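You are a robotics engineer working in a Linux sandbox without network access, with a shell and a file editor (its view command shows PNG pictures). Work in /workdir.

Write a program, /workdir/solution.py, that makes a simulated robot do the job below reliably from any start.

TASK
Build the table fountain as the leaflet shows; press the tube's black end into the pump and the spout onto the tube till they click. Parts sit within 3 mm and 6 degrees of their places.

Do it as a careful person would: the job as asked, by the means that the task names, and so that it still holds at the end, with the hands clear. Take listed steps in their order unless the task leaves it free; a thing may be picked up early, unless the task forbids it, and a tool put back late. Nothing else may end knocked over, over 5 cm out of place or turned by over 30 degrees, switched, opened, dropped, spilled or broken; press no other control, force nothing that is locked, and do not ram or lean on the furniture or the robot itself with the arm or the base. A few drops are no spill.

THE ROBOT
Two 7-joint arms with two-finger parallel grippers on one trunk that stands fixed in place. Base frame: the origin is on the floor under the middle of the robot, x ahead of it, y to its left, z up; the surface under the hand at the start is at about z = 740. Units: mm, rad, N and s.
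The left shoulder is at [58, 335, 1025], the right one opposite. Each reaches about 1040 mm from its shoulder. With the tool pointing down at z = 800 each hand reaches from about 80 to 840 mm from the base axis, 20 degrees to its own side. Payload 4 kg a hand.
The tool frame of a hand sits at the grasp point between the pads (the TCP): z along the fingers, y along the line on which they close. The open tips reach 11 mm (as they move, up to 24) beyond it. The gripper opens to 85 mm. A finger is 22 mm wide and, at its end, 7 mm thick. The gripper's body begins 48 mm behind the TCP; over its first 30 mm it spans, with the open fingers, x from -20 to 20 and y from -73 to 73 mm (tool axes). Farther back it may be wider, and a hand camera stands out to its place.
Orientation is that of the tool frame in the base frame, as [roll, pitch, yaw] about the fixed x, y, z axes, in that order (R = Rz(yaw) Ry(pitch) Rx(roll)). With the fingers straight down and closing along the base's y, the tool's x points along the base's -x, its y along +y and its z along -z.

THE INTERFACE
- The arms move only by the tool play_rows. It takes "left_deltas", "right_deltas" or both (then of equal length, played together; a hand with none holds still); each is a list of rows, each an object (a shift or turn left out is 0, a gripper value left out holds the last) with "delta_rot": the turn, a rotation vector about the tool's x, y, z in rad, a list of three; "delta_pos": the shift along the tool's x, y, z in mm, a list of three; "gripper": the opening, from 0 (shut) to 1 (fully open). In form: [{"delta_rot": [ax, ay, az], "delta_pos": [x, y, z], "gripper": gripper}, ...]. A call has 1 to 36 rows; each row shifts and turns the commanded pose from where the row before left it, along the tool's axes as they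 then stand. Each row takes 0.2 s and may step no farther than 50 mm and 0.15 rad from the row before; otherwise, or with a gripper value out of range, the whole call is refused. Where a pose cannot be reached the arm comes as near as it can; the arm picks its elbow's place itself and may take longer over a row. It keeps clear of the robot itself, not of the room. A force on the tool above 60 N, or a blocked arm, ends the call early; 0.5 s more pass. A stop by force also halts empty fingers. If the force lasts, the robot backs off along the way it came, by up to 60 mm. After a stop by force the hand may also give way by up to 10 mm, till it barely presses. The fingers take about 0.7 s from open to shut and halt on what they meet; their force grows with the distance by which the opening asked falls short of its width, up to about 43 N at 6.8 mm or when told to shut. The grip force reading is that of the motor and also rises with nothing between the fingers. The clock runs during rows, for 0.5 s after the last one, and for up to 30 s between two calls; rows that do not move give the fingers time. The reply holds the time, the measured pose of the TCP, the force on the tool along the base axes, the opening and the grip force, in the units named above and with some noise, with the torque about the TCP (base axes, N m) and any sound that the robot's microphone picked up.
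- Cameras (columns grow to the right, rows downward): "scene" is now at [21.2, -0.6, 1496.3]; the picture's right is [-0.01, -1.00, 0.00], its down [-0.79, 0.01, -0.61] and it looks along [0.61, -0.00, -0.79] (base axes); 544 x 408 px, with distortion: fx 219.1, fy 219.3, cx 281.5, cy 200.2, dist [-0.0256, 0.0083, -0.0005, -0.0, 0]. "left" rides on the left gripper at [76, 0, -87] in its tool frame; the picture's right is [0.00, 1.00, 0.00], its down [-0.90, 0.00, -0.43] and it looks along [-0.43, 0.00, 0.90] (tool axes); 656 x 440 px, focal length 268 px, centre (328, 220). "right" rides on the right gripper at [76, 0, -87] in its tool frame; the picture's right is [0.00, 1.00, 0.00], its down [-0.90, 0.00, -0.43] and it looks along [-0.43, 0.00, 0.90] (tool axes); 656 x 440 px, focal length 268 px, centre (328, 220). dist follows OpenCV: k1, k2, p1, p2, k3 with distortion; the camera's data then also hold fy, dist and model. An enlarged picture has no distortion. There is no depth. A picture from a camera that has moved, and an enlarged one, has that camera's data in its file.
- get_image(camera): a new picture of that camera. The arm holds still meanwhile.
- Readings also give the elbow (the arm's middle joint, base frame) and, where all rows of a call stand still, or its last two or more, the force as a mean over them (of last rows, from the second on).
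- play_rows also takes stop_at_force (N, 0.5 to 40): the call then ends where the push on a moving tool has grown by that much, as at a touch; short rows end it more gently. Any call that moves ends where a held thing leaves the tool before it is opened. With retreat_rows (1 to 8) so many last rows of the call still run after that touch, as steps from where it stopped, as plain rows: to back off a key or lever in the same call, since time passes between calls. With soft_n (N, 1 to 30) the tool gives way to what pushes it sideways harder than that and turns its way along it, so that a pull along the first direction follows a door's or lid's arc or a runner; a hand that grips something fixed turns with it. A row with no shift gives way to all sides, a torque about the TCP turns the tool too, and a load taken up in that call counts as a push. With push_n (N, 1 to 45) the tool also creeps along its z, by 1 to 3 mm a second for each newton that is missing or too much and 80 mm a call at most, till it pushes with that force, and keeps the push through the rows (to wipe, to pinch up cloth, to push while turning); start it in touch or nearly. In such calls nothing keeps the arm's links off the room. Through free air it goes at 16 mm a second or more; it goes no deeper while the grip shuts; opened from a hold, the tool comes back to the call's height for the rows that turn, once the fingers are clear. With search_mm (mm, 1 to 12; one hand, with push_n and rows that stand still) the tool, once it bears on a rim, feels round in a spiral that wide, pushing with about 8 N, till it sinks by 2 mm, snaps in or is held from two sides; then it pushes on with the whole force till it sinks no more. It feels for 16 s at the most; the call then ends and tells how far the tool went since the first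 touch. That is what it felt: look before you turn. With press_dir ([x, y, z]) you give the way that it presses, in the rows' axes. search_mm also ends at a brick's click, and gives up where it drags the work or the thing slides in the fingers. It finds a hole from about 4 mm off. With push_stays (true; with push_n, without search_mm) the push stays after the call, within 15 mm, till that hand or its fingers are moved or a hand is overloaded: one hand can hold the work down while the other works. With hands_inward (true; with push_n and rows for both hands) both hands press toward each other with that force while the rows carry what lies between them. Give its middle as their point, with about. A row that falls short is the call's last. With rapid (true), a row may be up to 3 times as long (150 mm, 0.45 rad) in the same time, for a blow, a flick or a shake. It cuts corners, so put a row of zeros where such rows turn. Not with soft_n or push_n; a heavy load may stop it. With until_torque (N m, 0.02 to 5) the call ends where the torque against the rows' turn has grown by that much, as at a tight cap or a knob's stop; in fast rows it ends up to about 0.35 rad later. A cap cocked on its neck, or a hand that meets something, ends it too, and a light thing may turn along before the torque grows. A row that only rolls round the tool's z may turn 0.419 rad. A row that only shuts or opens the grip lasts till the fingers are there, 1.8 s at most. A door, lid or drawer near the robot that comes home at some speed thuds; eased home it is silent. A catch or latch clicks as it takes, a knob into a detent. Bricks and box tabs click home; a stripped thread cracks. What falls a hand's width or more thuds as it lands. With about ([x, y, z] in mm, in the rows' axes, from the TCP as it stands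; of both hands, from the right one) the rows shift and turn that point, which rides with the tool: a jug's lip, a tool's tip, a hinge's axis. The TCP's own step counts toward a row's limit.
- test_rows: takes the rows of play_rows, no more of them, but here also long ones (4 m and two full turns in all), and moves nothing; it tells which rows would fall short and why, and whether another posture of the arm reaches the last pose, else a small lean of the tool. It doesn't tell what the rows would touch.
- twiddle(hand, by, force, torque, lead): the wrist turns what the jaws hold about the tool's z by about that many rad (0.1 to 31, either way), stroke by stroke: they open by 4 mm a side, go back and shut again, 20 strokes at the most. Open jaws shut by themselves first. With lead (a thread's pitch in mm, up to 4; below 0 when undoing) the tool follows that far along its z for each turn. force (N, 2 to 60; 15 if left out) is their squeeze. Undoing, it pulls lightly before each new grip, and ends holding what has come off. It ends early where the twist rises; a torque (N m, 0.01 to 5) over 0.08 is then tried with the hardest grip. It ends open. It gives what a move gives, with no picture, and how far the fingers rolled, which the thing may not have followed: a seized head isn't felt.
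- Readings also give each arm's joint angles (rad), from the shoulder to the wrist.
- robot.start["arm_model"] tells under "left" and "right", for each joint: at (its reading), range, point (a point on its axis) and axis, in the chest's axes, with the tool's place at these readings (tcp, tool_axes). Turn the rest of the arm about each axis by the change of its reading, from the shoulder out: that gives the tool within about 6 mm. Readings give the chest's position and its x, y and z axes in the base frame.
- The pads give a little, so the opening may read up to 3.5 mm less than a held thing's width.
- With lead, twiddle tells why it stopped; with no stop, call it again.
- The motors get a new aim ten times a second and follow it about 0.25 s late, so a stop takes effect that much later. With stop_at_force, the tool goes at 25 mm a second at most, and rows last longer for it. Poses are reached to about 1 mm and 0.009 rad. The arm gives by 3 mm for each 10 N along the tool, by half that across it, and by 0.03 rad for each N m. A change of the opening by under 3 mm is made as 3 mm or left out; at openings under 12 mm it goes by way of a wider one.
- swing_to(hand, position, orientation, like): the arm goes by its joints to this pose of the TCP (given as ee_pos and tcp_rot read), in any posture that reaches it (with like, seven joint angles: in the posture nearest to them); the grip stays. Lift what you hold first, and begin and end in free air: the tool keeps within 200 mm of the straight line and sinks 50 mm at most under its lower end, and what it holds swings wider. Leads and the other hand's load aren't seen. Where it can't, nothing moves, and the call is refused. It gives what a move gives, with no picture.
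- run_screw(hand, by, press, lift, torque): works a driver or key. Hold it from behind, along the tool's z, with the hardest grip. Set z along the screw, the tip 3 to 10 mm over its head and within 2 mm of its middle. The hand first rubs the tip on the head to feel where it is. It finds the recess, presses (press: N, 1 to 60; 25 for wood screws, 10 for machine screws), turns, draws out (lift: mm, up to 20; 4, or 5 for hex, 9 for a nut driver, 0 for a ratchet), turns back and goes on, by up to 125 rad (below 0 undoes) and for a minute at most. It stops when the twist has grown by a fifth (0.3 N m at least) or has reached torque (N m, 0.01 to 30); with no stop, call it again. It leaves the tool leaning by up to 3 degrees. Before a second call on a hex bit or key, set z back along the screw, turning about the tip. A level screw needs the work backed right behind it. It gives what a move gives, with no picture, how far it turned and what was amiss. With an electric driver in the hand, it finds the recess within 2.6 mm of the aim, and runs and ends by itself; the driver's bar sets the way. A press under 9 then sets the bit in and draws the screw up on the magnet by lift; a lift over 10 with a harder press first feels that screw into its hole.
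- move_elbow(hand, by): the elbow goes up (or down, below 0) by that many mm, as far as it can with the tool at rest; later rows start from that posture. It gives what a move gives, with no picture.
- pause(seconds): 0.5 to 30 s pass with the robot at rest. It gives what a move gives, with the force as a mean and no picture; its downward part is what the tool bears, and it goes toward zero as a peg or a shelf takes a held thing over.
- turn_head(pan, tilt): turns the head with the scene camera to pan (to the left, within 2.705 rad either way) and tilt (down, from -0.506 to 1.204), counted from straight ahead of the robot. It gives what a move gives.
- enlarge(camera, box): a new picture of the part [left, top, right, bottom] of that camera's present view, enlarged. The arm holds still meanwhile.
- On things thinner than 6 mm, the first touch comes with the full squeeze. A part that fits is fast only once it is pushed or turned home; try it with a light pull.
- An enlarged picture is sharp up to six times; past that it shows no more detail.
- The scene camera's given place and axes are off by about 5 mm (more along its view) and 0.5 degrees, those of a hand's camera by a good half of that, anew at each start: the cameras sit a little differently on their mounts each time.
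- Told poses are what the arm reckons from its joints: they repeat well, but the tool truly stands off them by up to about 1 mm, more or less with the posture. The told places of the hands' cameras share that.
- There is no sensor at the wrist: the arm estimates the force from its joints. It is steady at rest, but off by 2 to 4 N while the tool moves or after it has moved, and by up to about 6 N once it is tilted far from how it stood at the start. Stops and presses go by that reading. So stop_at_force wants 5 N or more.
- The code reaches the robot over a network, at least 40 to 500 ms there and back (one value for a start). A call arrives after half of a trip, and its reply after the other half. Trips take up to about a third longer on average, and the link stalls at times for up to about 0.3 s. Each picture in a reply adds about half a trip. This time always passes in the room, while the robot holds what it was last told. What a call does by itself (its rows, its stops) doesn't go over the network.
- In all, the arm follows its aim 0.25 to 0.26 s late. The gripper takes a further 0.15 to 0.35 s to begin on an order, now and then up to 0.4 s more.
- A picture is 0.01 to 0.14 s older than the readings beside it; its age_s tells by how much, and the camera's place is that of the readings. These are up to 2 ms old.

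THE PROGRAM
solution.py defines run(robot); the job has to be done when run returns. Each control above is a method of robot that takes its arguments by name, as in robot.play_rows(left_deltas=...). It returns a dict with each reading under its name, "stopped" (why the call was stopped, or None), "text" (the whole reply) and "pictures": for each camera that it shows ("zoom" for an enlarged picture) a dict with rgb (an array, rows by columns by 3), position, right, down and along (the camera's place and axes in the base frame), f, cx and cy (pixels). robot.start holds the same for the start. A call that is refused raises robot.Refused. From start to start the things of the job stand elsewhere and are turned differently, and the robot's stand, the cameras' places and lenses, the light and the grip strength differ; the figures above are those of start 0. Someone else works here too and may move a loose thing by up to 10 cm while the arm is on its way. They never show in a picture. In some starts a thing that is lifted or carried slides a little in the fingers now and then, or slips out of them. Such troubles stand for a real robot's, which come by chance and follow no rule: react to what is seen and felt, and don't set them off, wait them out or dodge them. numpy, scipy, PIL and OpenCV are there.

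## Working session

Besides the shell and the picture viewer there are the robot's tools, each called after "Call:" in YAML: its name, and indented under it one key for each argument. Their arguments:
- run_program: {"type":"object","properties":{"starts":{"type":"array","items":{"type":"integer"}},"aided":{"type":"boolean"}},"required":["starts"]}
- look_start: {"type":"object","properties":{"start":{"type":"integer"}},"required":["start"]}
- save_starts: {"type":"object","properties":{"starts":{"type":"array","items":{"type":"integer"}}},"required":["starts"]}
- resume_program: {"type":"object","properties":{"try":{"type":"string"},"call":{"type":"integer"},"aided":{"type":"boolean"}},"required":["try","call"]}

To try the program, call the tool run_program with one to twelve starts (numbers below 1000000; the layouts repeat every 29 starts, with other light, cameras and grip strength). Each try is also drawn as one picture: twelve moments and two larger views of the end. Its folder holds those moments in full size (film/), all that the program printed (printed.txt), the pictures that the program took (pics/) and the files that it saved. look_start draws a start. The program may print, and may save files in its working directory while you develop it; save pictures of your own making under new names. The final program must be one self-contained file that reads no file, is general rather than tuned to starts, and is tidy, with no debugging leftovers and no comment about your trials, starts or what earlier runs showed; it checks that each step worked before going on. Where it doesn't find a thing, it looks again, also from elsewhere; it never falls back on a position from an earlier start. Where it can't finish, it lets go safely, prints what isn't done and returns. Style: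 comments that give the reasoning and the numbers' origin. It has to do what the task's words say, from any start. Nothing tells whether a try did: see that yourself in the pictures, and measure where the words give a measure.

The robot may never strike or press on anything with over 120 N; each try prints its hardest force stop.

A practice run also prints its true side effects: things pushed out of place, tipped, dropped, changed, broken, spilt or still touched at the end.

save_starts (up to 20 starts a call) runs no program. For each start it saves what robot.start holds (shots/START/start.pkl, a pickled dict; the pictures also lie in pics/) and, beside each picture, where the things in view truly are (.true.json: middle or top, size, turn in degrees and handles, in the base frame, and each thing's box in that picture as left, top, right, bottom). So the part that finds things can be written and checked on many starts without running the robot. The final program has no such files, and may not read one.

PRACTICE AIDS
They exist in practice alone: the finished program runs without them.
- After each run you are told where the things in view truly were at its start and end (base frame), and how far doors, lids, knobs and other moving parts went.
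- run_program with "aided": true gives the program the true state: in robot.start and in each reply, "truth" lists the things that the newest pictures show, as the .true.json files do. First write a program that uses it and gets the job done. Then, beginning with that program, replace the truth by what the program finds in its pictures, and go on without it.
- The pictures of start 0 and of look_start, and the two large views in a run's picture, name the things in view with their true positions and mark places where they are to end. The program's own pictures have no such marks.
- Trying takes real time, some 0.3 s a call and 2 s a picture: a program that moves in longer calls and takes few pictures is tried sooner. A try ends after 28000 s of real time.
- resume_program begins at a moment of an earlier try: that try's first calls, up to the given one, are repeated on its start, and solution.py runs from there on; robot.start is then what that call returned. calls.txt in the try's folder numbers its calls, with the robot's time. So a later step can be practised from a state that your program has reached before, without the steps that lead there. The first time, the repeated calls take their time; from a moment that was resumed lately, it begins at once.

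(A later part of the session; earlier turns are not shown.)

Call:
run_program:
  starts: [72,73,74,75,76,77,78,79,80,81,84,85]

```text
start 72: the program ran to its end; ended at 459 s after 263 calls; force stops 0; side effects: none; picture: runs/027_start72/film.png
truly, at the start (base frame, mm): cordless fountain pump middle [485.0, -154.0, 761.0], turned 98.0 degrees; pump cover middle [755.0, 325.0, 774.0], turned -153.0 degrees; large fountain dish middle [594.0, -338.0, 753.0], turned -176.0 degrees; white glazed bead middle [484.0, 152.0, 752.0], turned -10.0 degrees; middle fountain dish middle [750.0, -235.0, 753.0], turned -82.0 degrees; brown glazed bead middle [540.0, 298.0, 752.0], turned -128.0 degrees; small fountain dish middle [745.0, 162.0, 753.0], turned -117.0 degrees; blue glazed bead middle [524.0, 204.0, 752.0], turned 87.0 degrees; brass riser tube middle [640.0, 219.0, 847.0], turned 76.0 degrees; bud spout middle [501.0, -40.0, 758.0], turned -129.0 degrees; middle mould piece middle [620.0, -508.0, 779.0], turned 80.0 degrees; tube block middle [640.0, 219.0, 757.0], turned -104.0 degrees; fountain basin middle [680.0, -30.0, 765.0], turned -90.0 degrees; keyed mould end middle [581.0, -601.0, 779.0], turned -80.0 degrees
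truly, at the end (base frame, mm): cordless fountain pump middle [680.0, -29.0, 770.0], turned 103.0 degrees; pump cover middle [680.0, -28.0, 783.0], turned 174.0 degrees; large fountain dish middle [680.0, -30.0, 830.0], turned -137.0 degrees; white glazed bead middle [680.0, -28.0, 855.0], turned -32.0 degrees; middle fountain dish middle [680.0, -29.0, 880.0], turned -64.0 degrees; brown glazed bead middle [681.0, -29.0, 905.0], turned -103.0 degrees; small fountain dish middle [680.0, -30.0, 930.0], turned -133.0 degrees; blue glazed bead middle [681.0, -29.0, 955.0], turned 73.0 degrees; brass riser tube middle [680.0, -29.0, 880.0], turned 57.0 degrees; bud spout middle [680.0, -29.0, 988.0], turned -137.0 degrees; keyed mould end middle [581.0, -601.0, 779.0], turned -80.0 degrees; middle mould piece middle [620.0, -508.0, 779.0], turned 80.0 degrees
truly, parts that move: door lever turns from 0 (shut) to 40 (open) degrees: -0 at the start, -0 to -0 on the way, -0 at the end
The fountain is built.

start 73: the program ran to its end; ended at 543 s after 271 calls; force stops 0; side effects: none; picture: runs/027_start73/film.png
truly, at the start (base frame, mm): cordless fountain pump middle [450.0, 58.0, 761.0], turned 72.0 degrees; pump cover middle [733.0, 339.0, 774.0], turned 40.0 degrees; large fountain dish middle [553.0, -265.0, 753.0], turned -88.0 degrees; white glazed bead middle [577.0, 257.0, 752.0], turned -71.0 degrees; middle fountain dish middle [716.0, -227.0, 753.0], turned -88.0 degrees; brown glazed bead middle [459.0, 207.0, 752.0], turned -110.0 degrees; small fountain dish middle [750.0, 120.0, 753.0], turned -90.0 degrees; blue glazed bead middle [351.0, 179.0, 752.0], turned -42.0 degrees; brass riser tube middle [709.0, 224.0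, 847.0], turned 79.0 degrees; bud spout middle [352.0, -86.0, 758.0], turned 166.0 degrees; tube block middle [709.0, 224.0, 757.0], turned -101.0 degrees; fountain basin middle [630.0, -30.0, 765.0], turned -90.0 degrees
truly, at the end (base frame, mm): cordless fountain pump middle [630.0, -29.0, 770.0], turned 72.0 degrees; pump cover middle [631.0, -28.0, 783.0], turned 8.0 degrees; large fountain dish middle [631.0, -29.0, 830.0], turned -38.0 degrees; white glazed bead middle [631.0, -30.0, 855.0], turned -105.0 degrees; middle fountain dish middle [631.0, -30.0, 880.0], turned -69.0 degrees; brown glazed bead middle [631.0, -30.0, 905.0], turned -124.0 degrees; small fountain dish middle [631.0, -30.0, 930.0], turned -65.0 degrees; blue glazed bead middle [631.0, -30.0, 955.0], turned -92.0 degrees; brass riser tube middle [631.0, -29.0, 880.0], turned 56.0 degrees; bud spout middle [631.0, -29.0, 988.0], turned -173.0 degrees; middle mould piece middle [570.0, -508.0, 779.0], turned 80.0 degrees; keyed mould end middle [531.0, -601.0, 779.0], turned -80.0 degrees; socketed mould end middle [650.0, -595.0, 779.0], turned -102.0 degrees; slip funnel middle [525.0, -725.0, 769.0], turned -90.0 degrees
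truly, parts that move: door lever turns from 0 (shut) to 40 (open) degrees: -0 at the start, -0 to -0 on the way, -0 at the end
The fountain is built.

start 74: the program ran to its end; ended at 527 s after 296 calls; force stops 0; side effects: none; picture: runs/027_start74/film.png
truly, at the start (base frame, mm): cordless fountain pump middle [379.0, 203.0, 761.0], turned -59.0 degrees; pump cover middle [589.0, 195.0, 774.0], turned 120.0 degrees; large fountain dish middle [595.0, -255.0, 753.0], turned -90.0 degrees; white glazed bead middle [600.0, 301.0, 752.0], turned 99.0 degrees; middle fountain dish middle [735.0, -205.0, 753.0], turned -90.0 degrees; brown glazed bead middle [546.0, 301.0, 752.0], turned 167.0 degrees; small fountain dish middle [708.0, 133.0, 753.0], turned -93.0 degrees; blue glazed bead middle [487.0, 223.0, 752.0], turned 89.0 degrees; brass riser tube middle [711.0, 251.0, 847.0], turned 77.0 degrees; bud spout middle [450.0, -172.0, 758.0], turned -60.0 degrees; tube block middle [711.0, 251.0, 757.0], turned -103.0 degrees; fountain basin middle [630.0, -30.0, 765.0], turned -90.0 degrees
truly, at the end (base frame, mm): cordless fountain pump middle [631.0, -29.0, 770.0], turned -107.0 degrees; pump cover middle [631.0, -30.0, 783.0], turned 102.0 degrees; large fountain dish middle [632.0, -29.0, 830.0], turned -71.0 degrees; white glazed bead middle [631.0, -29.0, 855.0], turned 71.0 degrees; middle fountain dish middle [631.0, -29.0, 880.0], turned -86.0 degrees; brown glazed bead middle [631.0, -30.0, 905.0], turned 117.0 degrees; small fountain dish middle [631.0, -30.0, 930.0], turned -54.0 degrees; blue glazed bead middle [631.0, -29.0, 955.0], turned 40.0 degrees; brass riser tube middle [631.0, -29.0, 880.0],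 turned 47.0 degrees; bud spout middle [631.0, -29.0, 988.0], turned -27.0 degrees; middle mould piece middle [570.0, -508.0, 779.0], turned 80.0 degrees; keyed mould end middle [531.0, -601.0, 779.0], turned -80.0 degrees; socketed mould end middle [650.0, -595.0, 779.0], turned -102.0 degrees; slip funnel middle [525.0, -725.0, 769.0], turned -90.0 degrees
small dish: stopped in row 5 (left hand): the held thing left the tool; the commanded pose is now the measured one
The fountain is built.

start 75: the program ran to its end; ended at 598 s after 268 calls; force stops 0; side effects: none; picture: runs/027_start75/film.png
truly, at the start (base frame, mm): cordless fountain pump middle [802.0, 182.0, 761.0], turned -6.0 degrees; pump cover middle [477.0, -1.0, 774.0], turned -46.0 degrees; large fountain dish middle [564.0, -290.0, 753.0], turned -3.0 degrees; white glazed bead middle [606.0, 322.0, 752.0], turned 51.0 degrees; middle fountain dish middle [738.0, -303.0, 753.0], turned -81.0 degrees; brown glazed bead middle [516.0, 109.0, 752.0], turned 45.0 degrees; small fountain dish middle [751.0, 305.0, 753.0], turned -169.0 degrees; blue glazed bead middle [588.0, 244.0, 752.0], turned 161.0 degrees; brass riser tube middle [661.0, 158.0, 847.0], turned 82.0 degrees; bud spout middle [520.0, -145.0, 758.0], turned 40.0 degrees; fountain basin middle [680.0, -80.0, 765.0], turned -90.0 degrees; middle mould piece middle [620.0, -558.0, 779.0], turned 80.0 degrees; tube block middle [661.0, 158.0, 757.0], turned -98.0 degrees
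truly, at the end (base frame, mm): cordless fountain pump middle [680.0, -79.0, 770.0], turned -17.0 degrees; pump cover middle [681.0, -79.0, 783.0], turned -31.0 degrees; large fountain dish middle [679.0, -80.0, 830.0], turned 10.0 degrees; white glazed bead middle [681.0, -79.0, 855.0], turned 60.0 degrees; middle fountain dish middle [681.0, -79.0, 880.0], turned -61.0 degrees; brown glazed bead middle [681.0, -80.0, 905.0], turned 47.0 degrees; small fountain dish middle [680.0, -79.0, 930.0], turned 165.0 degrees; blue glazed bead middle [681.0, -79.0, 955.0], turned 139.0 degrees; brass riser tube middle [680.0, -79.0, 880.0], turned 42.0 degrees; bud spout middle [680.0, -79.0, 988.0], turned 40.0 degrees; middle mould piece middle [620.0, -558.0, 779.0], turned 80.0 degrees; keyed mould end middle [581.0, -651.0, 779.0], turned -80.0 degrees
truly, parts that move: door lever turns from 0 (shut) to 40 (open) degrees: -0 at the start, -0 to -0 on the way, -0 at the end
The fountain is built.

start 76: the program ran to its end; ended at 484 s after 289 calls; force stops 0; side effects: none; picture: runs/027_start76/film.png
truly, at the start (base frame, mm): cordless fountain pump middle [703.0, 334.0, 761.0], turned -129.0 degrees; pump cover middle [849.0, 189.0, 774.0], turned 93.0 degrees; large fountain dish middle [528.0, -292.0, 753.0], turned -83.0 degrees; white glazed bead middle [568.0, 184.0, 752.0], turned -79.0 degrees; middle fountain dish middle [708.0, -319.0, 753.0], turned -85.0 degrees; brown glazed bead middle [776.0, 314.0, 752.0], turned 34.0 degrees; small fountain dish middle [768.0, 89.0, 753.0], turned -89.0 degrees; blue glazed bead middle [503.0, 118.0, 752.0], turned 166.0 degrees; brass riser tube middle [682.0, 189.0, 847.0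], turned 54.0 degrees; bud spout middle [523.0, -53.0, 758.0], turned -78.0 degrees; fountain basin middle [680.0, -80.0, 765.0], turned -90.0 degrees; tube block middle [682.0, 189.0, 757.0], turned -126.0 degrees; middle mould piece middle [620.0, -558.0, 779.0], turned 80.0 degrees
truly, at the end (base frame, mm): cordless fountain pump middle [681.0, -79.0, 770.0], turned -164.0 degrees; pump cover middle [681.0, -78.0, 783.0], turned 78.0 degrees; large fountain dish middle [681.0, -79.0, 830.0], turned -135.0 degrees; white glazed bead middle [680.0, -79.0, 855.0], turned -47.0 degrees; middle fountain dish middle [680.0, -78.0, 880.0], turned -61.0 degrees; brown glazed bead middle [681.0, -79.0, 905.0], turned 3.0 degrees; small fountain dish middle [681.0, -79.0, 930.0], turned -120.0 degrees; blue glazed bead middle [681.0, -79.0, 955.0], turned 152.0 degrees; brass riser tube middle [681.0, -79.0, 880.0], turned 42.0 degrees; bud spout middle [681.0, -79.0, 988.0], turned -55.0 degrees; middle mould piece middle [620.0, -558.0, 779.0], turned 80.0 degrees; keyed mould end middle [581.0, -651.0, 779.0], turned -80.0 degrees
truly, parts that move: door lever turns from 0 (shut) to 40 (open) degrees: -0 at the start, -0 to -0 on the way, -0 at the end
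small dish: it does not stand where it seemed to
The fountain is built.

start 77: the program ran to its end; ended at 504 s after 271 calls; force stops 0; side effects: none; picture: runs/027_start77/film.png
truly, at the start (base frame, mm): cordless fountain pump middle [872.0, 197.0, 761.0], turned 7.0 degrees; pump cover middle [659.0, 356.0, 774.0], turned -106.0 degrees; large fountain dish middle [454.0, -256.0, 753.0], turned -166.0 degrees; white glazed bead middle [396.0, 148.0, 752.0], turned -21.0 degrees; middle fountain dish middle [639.0, -310.0, 753.0], turned 84.0 degrees; brown glazed bead middle [535.0, 271.0, 752.0], turned -64.0 degrees; small fountain dish middle [620.0, 162.0, 753.0], turned -171.0 degrees; blue glazed bead middle [394.0, -47.0, 752.0], turned -158.0 degrees; brass riser tube middle [679.0, 254.0, 847.0], turned 91.0 degrees; bud spout middle [457.0, -132.0, 758.0], turned -7.0 degrees; tube block middle [679.0, 254.0, 757.0], turned -89.0 degrees; fountain basin middle [630.0, -30.0, 765.0], turned -90.0 degrees
truly, at the end (base frame, mm): cordless fountain pump middle [630.0, -30.0, 770.0], turned -27.0 degrees; pump cover middle [630.0, -30.0, 783.0], turned -144.0 degrees; large fountain dish middle [629.0, -31.0, 830.0], turned -144.0 degrees; white glazed bead middle [629.0, -30.0, 855.0], turned -47.0 degrees; middle fountain dish middle [630.0, -31.0, 880.0], turned 109.0 degrees; brown glazed bead middle [629.0, -30.0, 905.0], turned -38.0 degrees; small fountain dish middle [629.0, -30.0, 930.0], turned 171.0 degrees; blue glazed bead middle [629.0, -30.0, 955.0], turned -133.0 degrees; brass riser tube middle [630.0, -30.0, 880.0], turned 41.0 degrees; bud spout middle [630.0, -30.0, 988.0], turned 13.0 degrees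; middle mould piece middle [570.0, -508.0, 779.0], turned 80.0 degrees; keyed mould end middle [531.0, -601.0, 779.0], turned -80.0 degrees; socketed mould end middle [650.0, -595.0, 779.0], turned -102.0 degrees; slip funnel middle [525.0, -725.0, 769.0], turned -90.0 degrees
The fountain is built.

start 78: the program ran to its end; ended at 485 s after 262 calls; force stops 0; side effects: none; picture: runs/027_start78/film.png
truly, at the start (base frame, mm): cordless fountain pump middle [454.0, 306.0, 761.0], turned 34.0 degrees; pump cover middle [377.0, -33.0, 774.0], turned -160.0 degrees; large fountain dish middle [527.0, -330.0, 753.0], turned -10.0 degrees; white glazed bead middle [672.0, 303.0, 752.0], turned -97.0 degrees; middle fountain dish middle [711.0, -306.0, 753.0], turned 164.0 degrees; brown glazed bead middle [593.0, 318.0, 752.0], turned -147.0 degrees; small fountain dish middle [655.0, 102.0, 753.0], turned -102.0 degrees; blue glazed bead middle [569.0, 130.0, 752.0], turned -143.0 degrees; brass riser tube middle [769.0, 191.0, 847.0], turned 78.0 degrees; bud spout middle [435.0, -191.0, 758.0], turned -8.0 degrees; fountain basin middle [630.0, -80.0, 765.0], turned -90.0 degrees; tube block middle [769.0, 191.0, 757.0], turned -102.0 degrees; middle mould piece middle [570.0, -558.0, 779.0], turned 80.0 degrees
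truly, at the end (base frame, mm): cordless fountain pump middle [630.0, -79.0, 770.0], turned 42.0 degrees; pump cover middle [629.0, -79.0, 783.0], turned -97.0 degrees; large fountain dish middle [630.0, -80.0, 830.0], turned 45.0 degrees; white glazed bead middle [631.0, -79.0, 855.0], turned -131.0 degrees; middle fountain dish middle [630.0, -79.0, 880.0], turned -175.0 degrees; brown glazed bead middle [631.0, -79.0, 905.0], turned 179.0 degrees; small fountain dish middle [631.0, -80.0, 930.0], turned -116.0 degrees; blue glazed bead middle [631.0, -80.0, 955.0], turned -157.0 degrees; brass riser tube middle [630.0, -79.0, 880.0], turned 29.0 degrees; bud spout middle [630.0, -79.0, 988.0], turned -5.0 degrees; middle mould piece middle [570.0, -558.0, 779.0], turned 80.0 degrees; keyed mould end middle [531.0, -651.0, 779.0], turned -80.0 degrees; socketed mould end middle [650.0, -645.0, 779.0], turned -102.0 degrees
truly, parts that move: door lever turns from 0 (shut) to 40 (open) degrees: -0 at the start, -0 to -0 on the way, -0 at the end
The fountain is built.

start 79: the program ran to its end; ended at 525 s after 285 calls; force stops 0; side effects: none; picture: runs/027_start79/film.png
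truly, at the start (base frame, mm): cordless fountain pump middle [556.0, 123.0, 761.0], turned -108.0 degrees; pump cover middle [901.0, 213.0, 774.0], turned 20.0 degrees; large fountain dish middle [525.0, -351.0, 753.0], turned -92.0 degrees; white glazed bead middle [493.0, 230.0, 752.0], turned -26.0 degrees; middle fountain dish middle [725.0, -299.0, 753.0], turned -105.0 degrees; brown glazed bead middle [746.0, 142.0, 752.0], turned 68.0 degrees; small fountain dish middle [701.0, 307.0, 753.0], turned 1.0 degrees; blue glazed bead middle [496.0, 164.0, 752.0], turned -93.0 degrees; brass riser tube middle [668.0, 137.0, 847.0], turned 86.0 degrees; bud spout middle [399.0, -39.0, 758.0], turned 82.0 degrees; tube block middle [668.0, 137.0, 757.0], turned -94.0 degrees; fountain basin middle [680.0, -80.0, 765.0], turned -90.0 degrees; middle mould piece middle [620.0, -558.0, 779.0], turned 80.0 degrees
truly, at the end (base frame, mm): cordless fountain pump middle [681.0, -80.0, 770.0], turned -119.0 degrees; pump cover middle [681.0, -79.0, 783.0], turned -6.0 degrees; large fountain dish middle [681.0, -80.0, 830.0], turned -129.0 degrees; white glazed bead middle [682.0, -80.0, 855.0], turned 35.0 degrees; middle fountain dish middle [682.0, -80.0, 880.0], turned -87.0 degrees; brown glazed bead middle [681.0, -81.0, 905.0], turned 71.0 degrees; small fountain dish middle [681.0, -80.0, 930.0], turned -29.0 degrees; blue glazed bead middle [681.0, -81.0, 955.0], turned -105.0 degrees; brass riser tube middle [681.0, -80.0, 880.0], turned 46.0 degrees; bud spout middle [681.0, -80.0, 988.0], turned 96.0 degrees; middle mould piece middle [620.0, -558.0, 779.0], turned 80.0 degrees; keyed mould end middle [581.0, -651.0, 779.0], turned -80.0 degrees
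truly, parts that move: door lever turns from 0 (shut) to 40 (open) degrees: -0 at the start, -0 to -0 on the way, -0 at the end
The fountain is built.

start 80: the program ran to its end; ended at 531 s after 290 calls; force stops 0; side effects: none; picture: runs/027_start80/film.png
truly, at the start (base frame, mm): cordless fountain pump middle [515.0, -97.0, 761.0], turned -128.0 degrees; pump cover middle [550.0, 315.0, 774.0], turned 138.0 degrees; large fountain dish middle [565.0, -260.0, 753.0], turned -179.0 degrees; white glazed bead middle [644.0, 445.0, 752.0], turned 146.0 degrees; middle fountain dish middle [746.0, -263.0, 753.0], turned -122.0 degrees; brown glazed bead middle [736.0, 288.0, 752.0], turned 85.0 degrees; small fountain dish middle [779.0, 211.0, 753.0], turned -86.0 degrees; blue glazed bead middle [619.0, 200.0, 752.0], turned -112.0 degrees; brass riser tube middle [669.0, 282.0, 847.0], turned 93.0 degrees; bud spout middle [514.0, 89.0, 758.0], turned -122.0 degrees; middle mould piece middle [620.0, -458.0, 779.0], turned 80.0 degrees; keyed mould end middle [580.0, -551.0, 779.0], turned -80.0 degrees; socketed mould end middle [700.0, -545.0, 779.0], turned -102.0 degrees; fountain basin middle [680.0, 20.0, 765.0], turned -90.0 degrees
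truly, at the end (base frame, mm): pump cover middle [680.0, 21.0, 783.0], turned 84.0 degrees; large fountain dish middle [680.0, 21.0, 830.0], turned 152.0 degrees; white glazed bead middle [680.0, 20.0, 855.0], turned 110.0 degrees; middle fountain dish middle [680.0, 21.0, 880.0], turned -98.0 degrees; small fountain dish middle [679.0, 19.0, 930.0], turned -103.0 degrees; blue glazed bead middle [680.0, 20.0, 955.0], turned -135.0 degrees; brass riser tube middle [680.0, 21.0, 880.0], turned 74.0 degrees; bud spout middle [680.0, 21.0, 988.0], turned -121.0 degrees; keyed mould end middle [580.0, -551.0, 779.0], turned -80.0 degrees; middle mould piece middle [620.0, -458.0, 779.0], turned 80.0 degrees; slip funnel middle [575.0, -675.0, 769.0], turned -90.0 degrees; socketed mould end middle [700.0, -545.0, 779.0], turned -102.0 degrees
The fountain is built.

start 81: the program ran to its end; ended at 461 s after 264 calls; force stops 0; side effects: none; picture: runs/027_start81/film.png
truly, at the start (base frame, mm): cordless fountain pump middle [641.0, 370.0, 761.0], turned 122.0 degrees; pump cover middle [506.0, 356.0, 774.0], turned 89.0 degrees; large fountain dish middle [477.0, -259.0, 753.0], turned -153.0 degrees; white glazed bead middle [638.0, 278.0, 752.0], turned -157.0 degrees; middle fountain dish middle [684.0, -239.0, 753.0], turned -95.0 degrees; brown glazed bead middle [375.0, 213.0, 752.0], turned -80.0 degrees; small fountain dish middle [729.0, 193.0, 753.0], turned -62.0 degrees; blue glazed bead middle [456.0, -27.0, 752.0], turned 153.0 degrees; brass riser tube middle [838.0, 245.0, 847.0], turned 115.0 degrees; bud spout middle [606.0, 155.0, 758.0], turned 8.0 degrees; fountain basin middle [680.0, -30.0, 765.0], turned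 -90.0 degrees
truly, at the end (base frame, mm): cordless fountain pump middle [681.0, -30.0, 770.0], turned 86.0 degrees; pump cover middle [681.0, -30.0, 783.0], turned 67.0 degrees; large fountain dish middle [681.0, -29.0, 830.0], turned 164.0 degrees; white glazed bead middle [682.0, -30.0, 855.0], turned 180.0 degrees; middle fountain dish middle [680.0, -30.0, 880.0], turned -84.0 degrees; brown glazed bead middle [680.0, -30.0, 905.0], turned -105.0 degrees; small fountain dish middle [680.0, -30.0, 930.0], turned -81.0 degrees; blue glazed bead middle [681.0, -30.0, 955.0], turned 140.0 degrees; brass riser tube middle [681.0, -30.0, 880.0], turned 90.0 degrees; bud spout middle [681.0, -30.0, 988.0], turned -4.0 degrees; keyed mould end middle [580.0, -602.0, 779.0], turned -80.0 degrees; middle mould piece middle [620.0, -508.0, 779.0], turned 80.0 degrees
truly, parts that move: door lever turns from 0 (shut) to 40 (open) degrees: -0 at the start, -0 to -0 on the way, -0 at the end
The fountain is built.

start 84: the program ran to its end; ended at 625 s after 279 calls; force stops 0; side effects: none; picture: runs/027_start84/film.png
truly, at the start (base frame, mm): cordless fountain pump middle [557.0, 201.0, 761.0], turned -151.0 degrees; pump cover middle [399.0, -83.0, 774.0], turned 27.0 degrees; large fountain dish middle [595.0, -305.0, 753.0], turned -90.0 degrees; white glazed bead middle [561.0, 294.0, 752.0], turned 85.0 degrees; middle fountain dish middle [735.0, -255.0, 753.0], turned -90.0 degrees; brown glazed bead middle [600.0, 108.0, 752.0], turned 146.0 degrees; small fountain dish middle [750.0, 70.0, 753.0], turned -90.0 degrees; blue glazed bead middle [790.0, 250.0, 752.0], turned -30.0 degrees; brass riser tube middle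 [680.0, 169.0, 847.0], turned 115.0 degrees; bud spout middle [465.0, -300.0, 758.0], turned 103.0 degrees; tube block middle [680.0, 169.0, 757.0], turned -65.0 degrees; fountain basin middle [630.0, -80.0, 765.0], turned -90.0 degrees
truly, at the end (base frame, mm): cordless fountain pump middle [630.0, -79.0, 770.0], turned 161.0 degrees; pump cover middle [629.0, -79.0, 783.0], turned -44.0 degrees; large fountain dish middle [630.0, -79.0, 830.0], turned -39.0 degrees; white glazed bead middle [631.0, -80.0, 855.0], turned 35.0 degrees; middle fountain dish middle [630.0, -79.0, 880.0], turned -90.0 degrees; brown glazed bead middle [631.0, -79.0, 905.0], turned 134.0 degrees; small fountain dish middle [630.0, -78.0, 930.0], turned -85.0 degrees; blue glazed bead middle [631.0, -79.0, 955.0], turned -60.0 degrees; brass riser tube middle [630.0, -79.0, 880.0], turned 96.0 degrees; bud spout middle [630.0, -79.0, 988.0], turned 123.0 degrees; middle mould piece middle [570.0, -558.0, 779.0], turned 80.0 degrees; keyed mould end middle [531.0, -651.0, 779.0], turned -80.0 degrees; socketed mould end middle [650.0, -645.0, 779.0], turned -102.0 degrees
truly, parts that move: door lever turns from 0 (shut) to 40 (open) degrees: -0 at the start, -0 to -0 on the way, -0 at the end
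pump: it does not stand where it seemed to
The fountain is built.

start 85: the program ran to its end; ended at 639 s after 329 calls; force stops 0; side effects: none; picture: runs/027_start85/film.png
truly, at the start (base frame, mm): cordless fountain pump middle [345.0, 143.0, 761.0], turned 116.0 degrees; pump cover middle [617.0, 180.0, 774.0], turned -115.0 degrees; large fountain dish middle [572.0, -311.0, 753.0], turned -75.0 degrees; white glazed bead middle [579.0, 355.0, 752.0], turned -83.0 degrees; middle fountain dish middle [731.0, -222.0, 753.0], turned -94.0 degrees; brown glazed bead middle [427.0, 124.0, 752.0], turned -139.0 degrees; small fountain dish middle [734.0, 158.0, 753.0], turned -104.0 degrees; blue glazed bead middle [491.0, 201.0, 752.0], turned 119.0 degrees; brass riser tube middle [721.0, 280.0, 847.0], turned 104.0 degrees; bud spout middle [456.0, 60.0, 758.0], turned 99.0 degrees; tube block middle [721.0, 280.0, 757.0], turned -76.0 degrees; fountain basin middle [630.0, -30.0, 765.0], turned -90.0 degrees
truly, at the end (base frame, mm): cordless fountain pump middle [630.0, -30.0, 770.0], turned 177.0 degrees; pump cover middle [630.0, -31.0, 783.0], turned -133.0 degrees; large fountain dish middle [629.0, -30.0, 830.0], turned -99.0 degrees; white glazed bead middle [631.0, -30.0, 855.0], turned -124.0 degrees; middle fountain dish middle [630.0, -30.0, 880.0], turned -76.0 degrees; brown glazed bead middle [630.0, -30.0, 905.0], turned -121.0 degrees; small fountain dish middle [630.0, -31.0, 930.0], turned -121.0 degrees; blue glazed bead middle [631.0, -30.0, 955.0], turned 84.0 degrees; brass riser tube middle [630.0, -30.0, 880.0], turned 75.0 degrees; bud spout middle [630.0, -30.0, 988.0], turned 112.0 degrees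; middle mould piece middle [570.0, -508.0, 779.0], turned 80.0 degrees; keyed mould end middle [531.0, -601.0, 779.0], turned -80.0 degrees; socketed mould end middle [650.0, -595.0, 779.0], turned -102.0 degrees; slip funnel middle [525.0, -725.0, 769.0], turned -90.0 degrees
white bead: it does not stand where it seemed to
The fountain is built.
```

```bash
cd /workdir; python3 - <<'E'
from PIL import Image
import glob
o=Image.new('RGB',(1500,670))
for r,s in enumerate((80,85)):
    fs=sorted(glob.glob(f'runs/027_start{s}/pics/*_scene.png'))
    n=int(fs[-1][-13:-10])
    o.paste(Image.open(f'runs/027_start{s}/pics/{n+2:03d}_zoom.png').resize((500,335)),(0,335*r))
    o.paste(Image.open(sorted(glob.glob(f'runs/027_start{s}/pics/*_zoom.png'))[-2]).resize((500,335)),(500,335*r))
    im=Image.open(sorted(glob.glob(f'runs/027_start{s}/film/*'))[-1]); print(im.size)
    w,h=im.size; o.paste(im.crop((w*.33,h*.22,w*.67,h*.56)).resize((500,335),Image.LANCZOS),(1000,335*r))
o.save('/tmp/c.png')
E
```

```text
(640, 400)
(640, 400)
```

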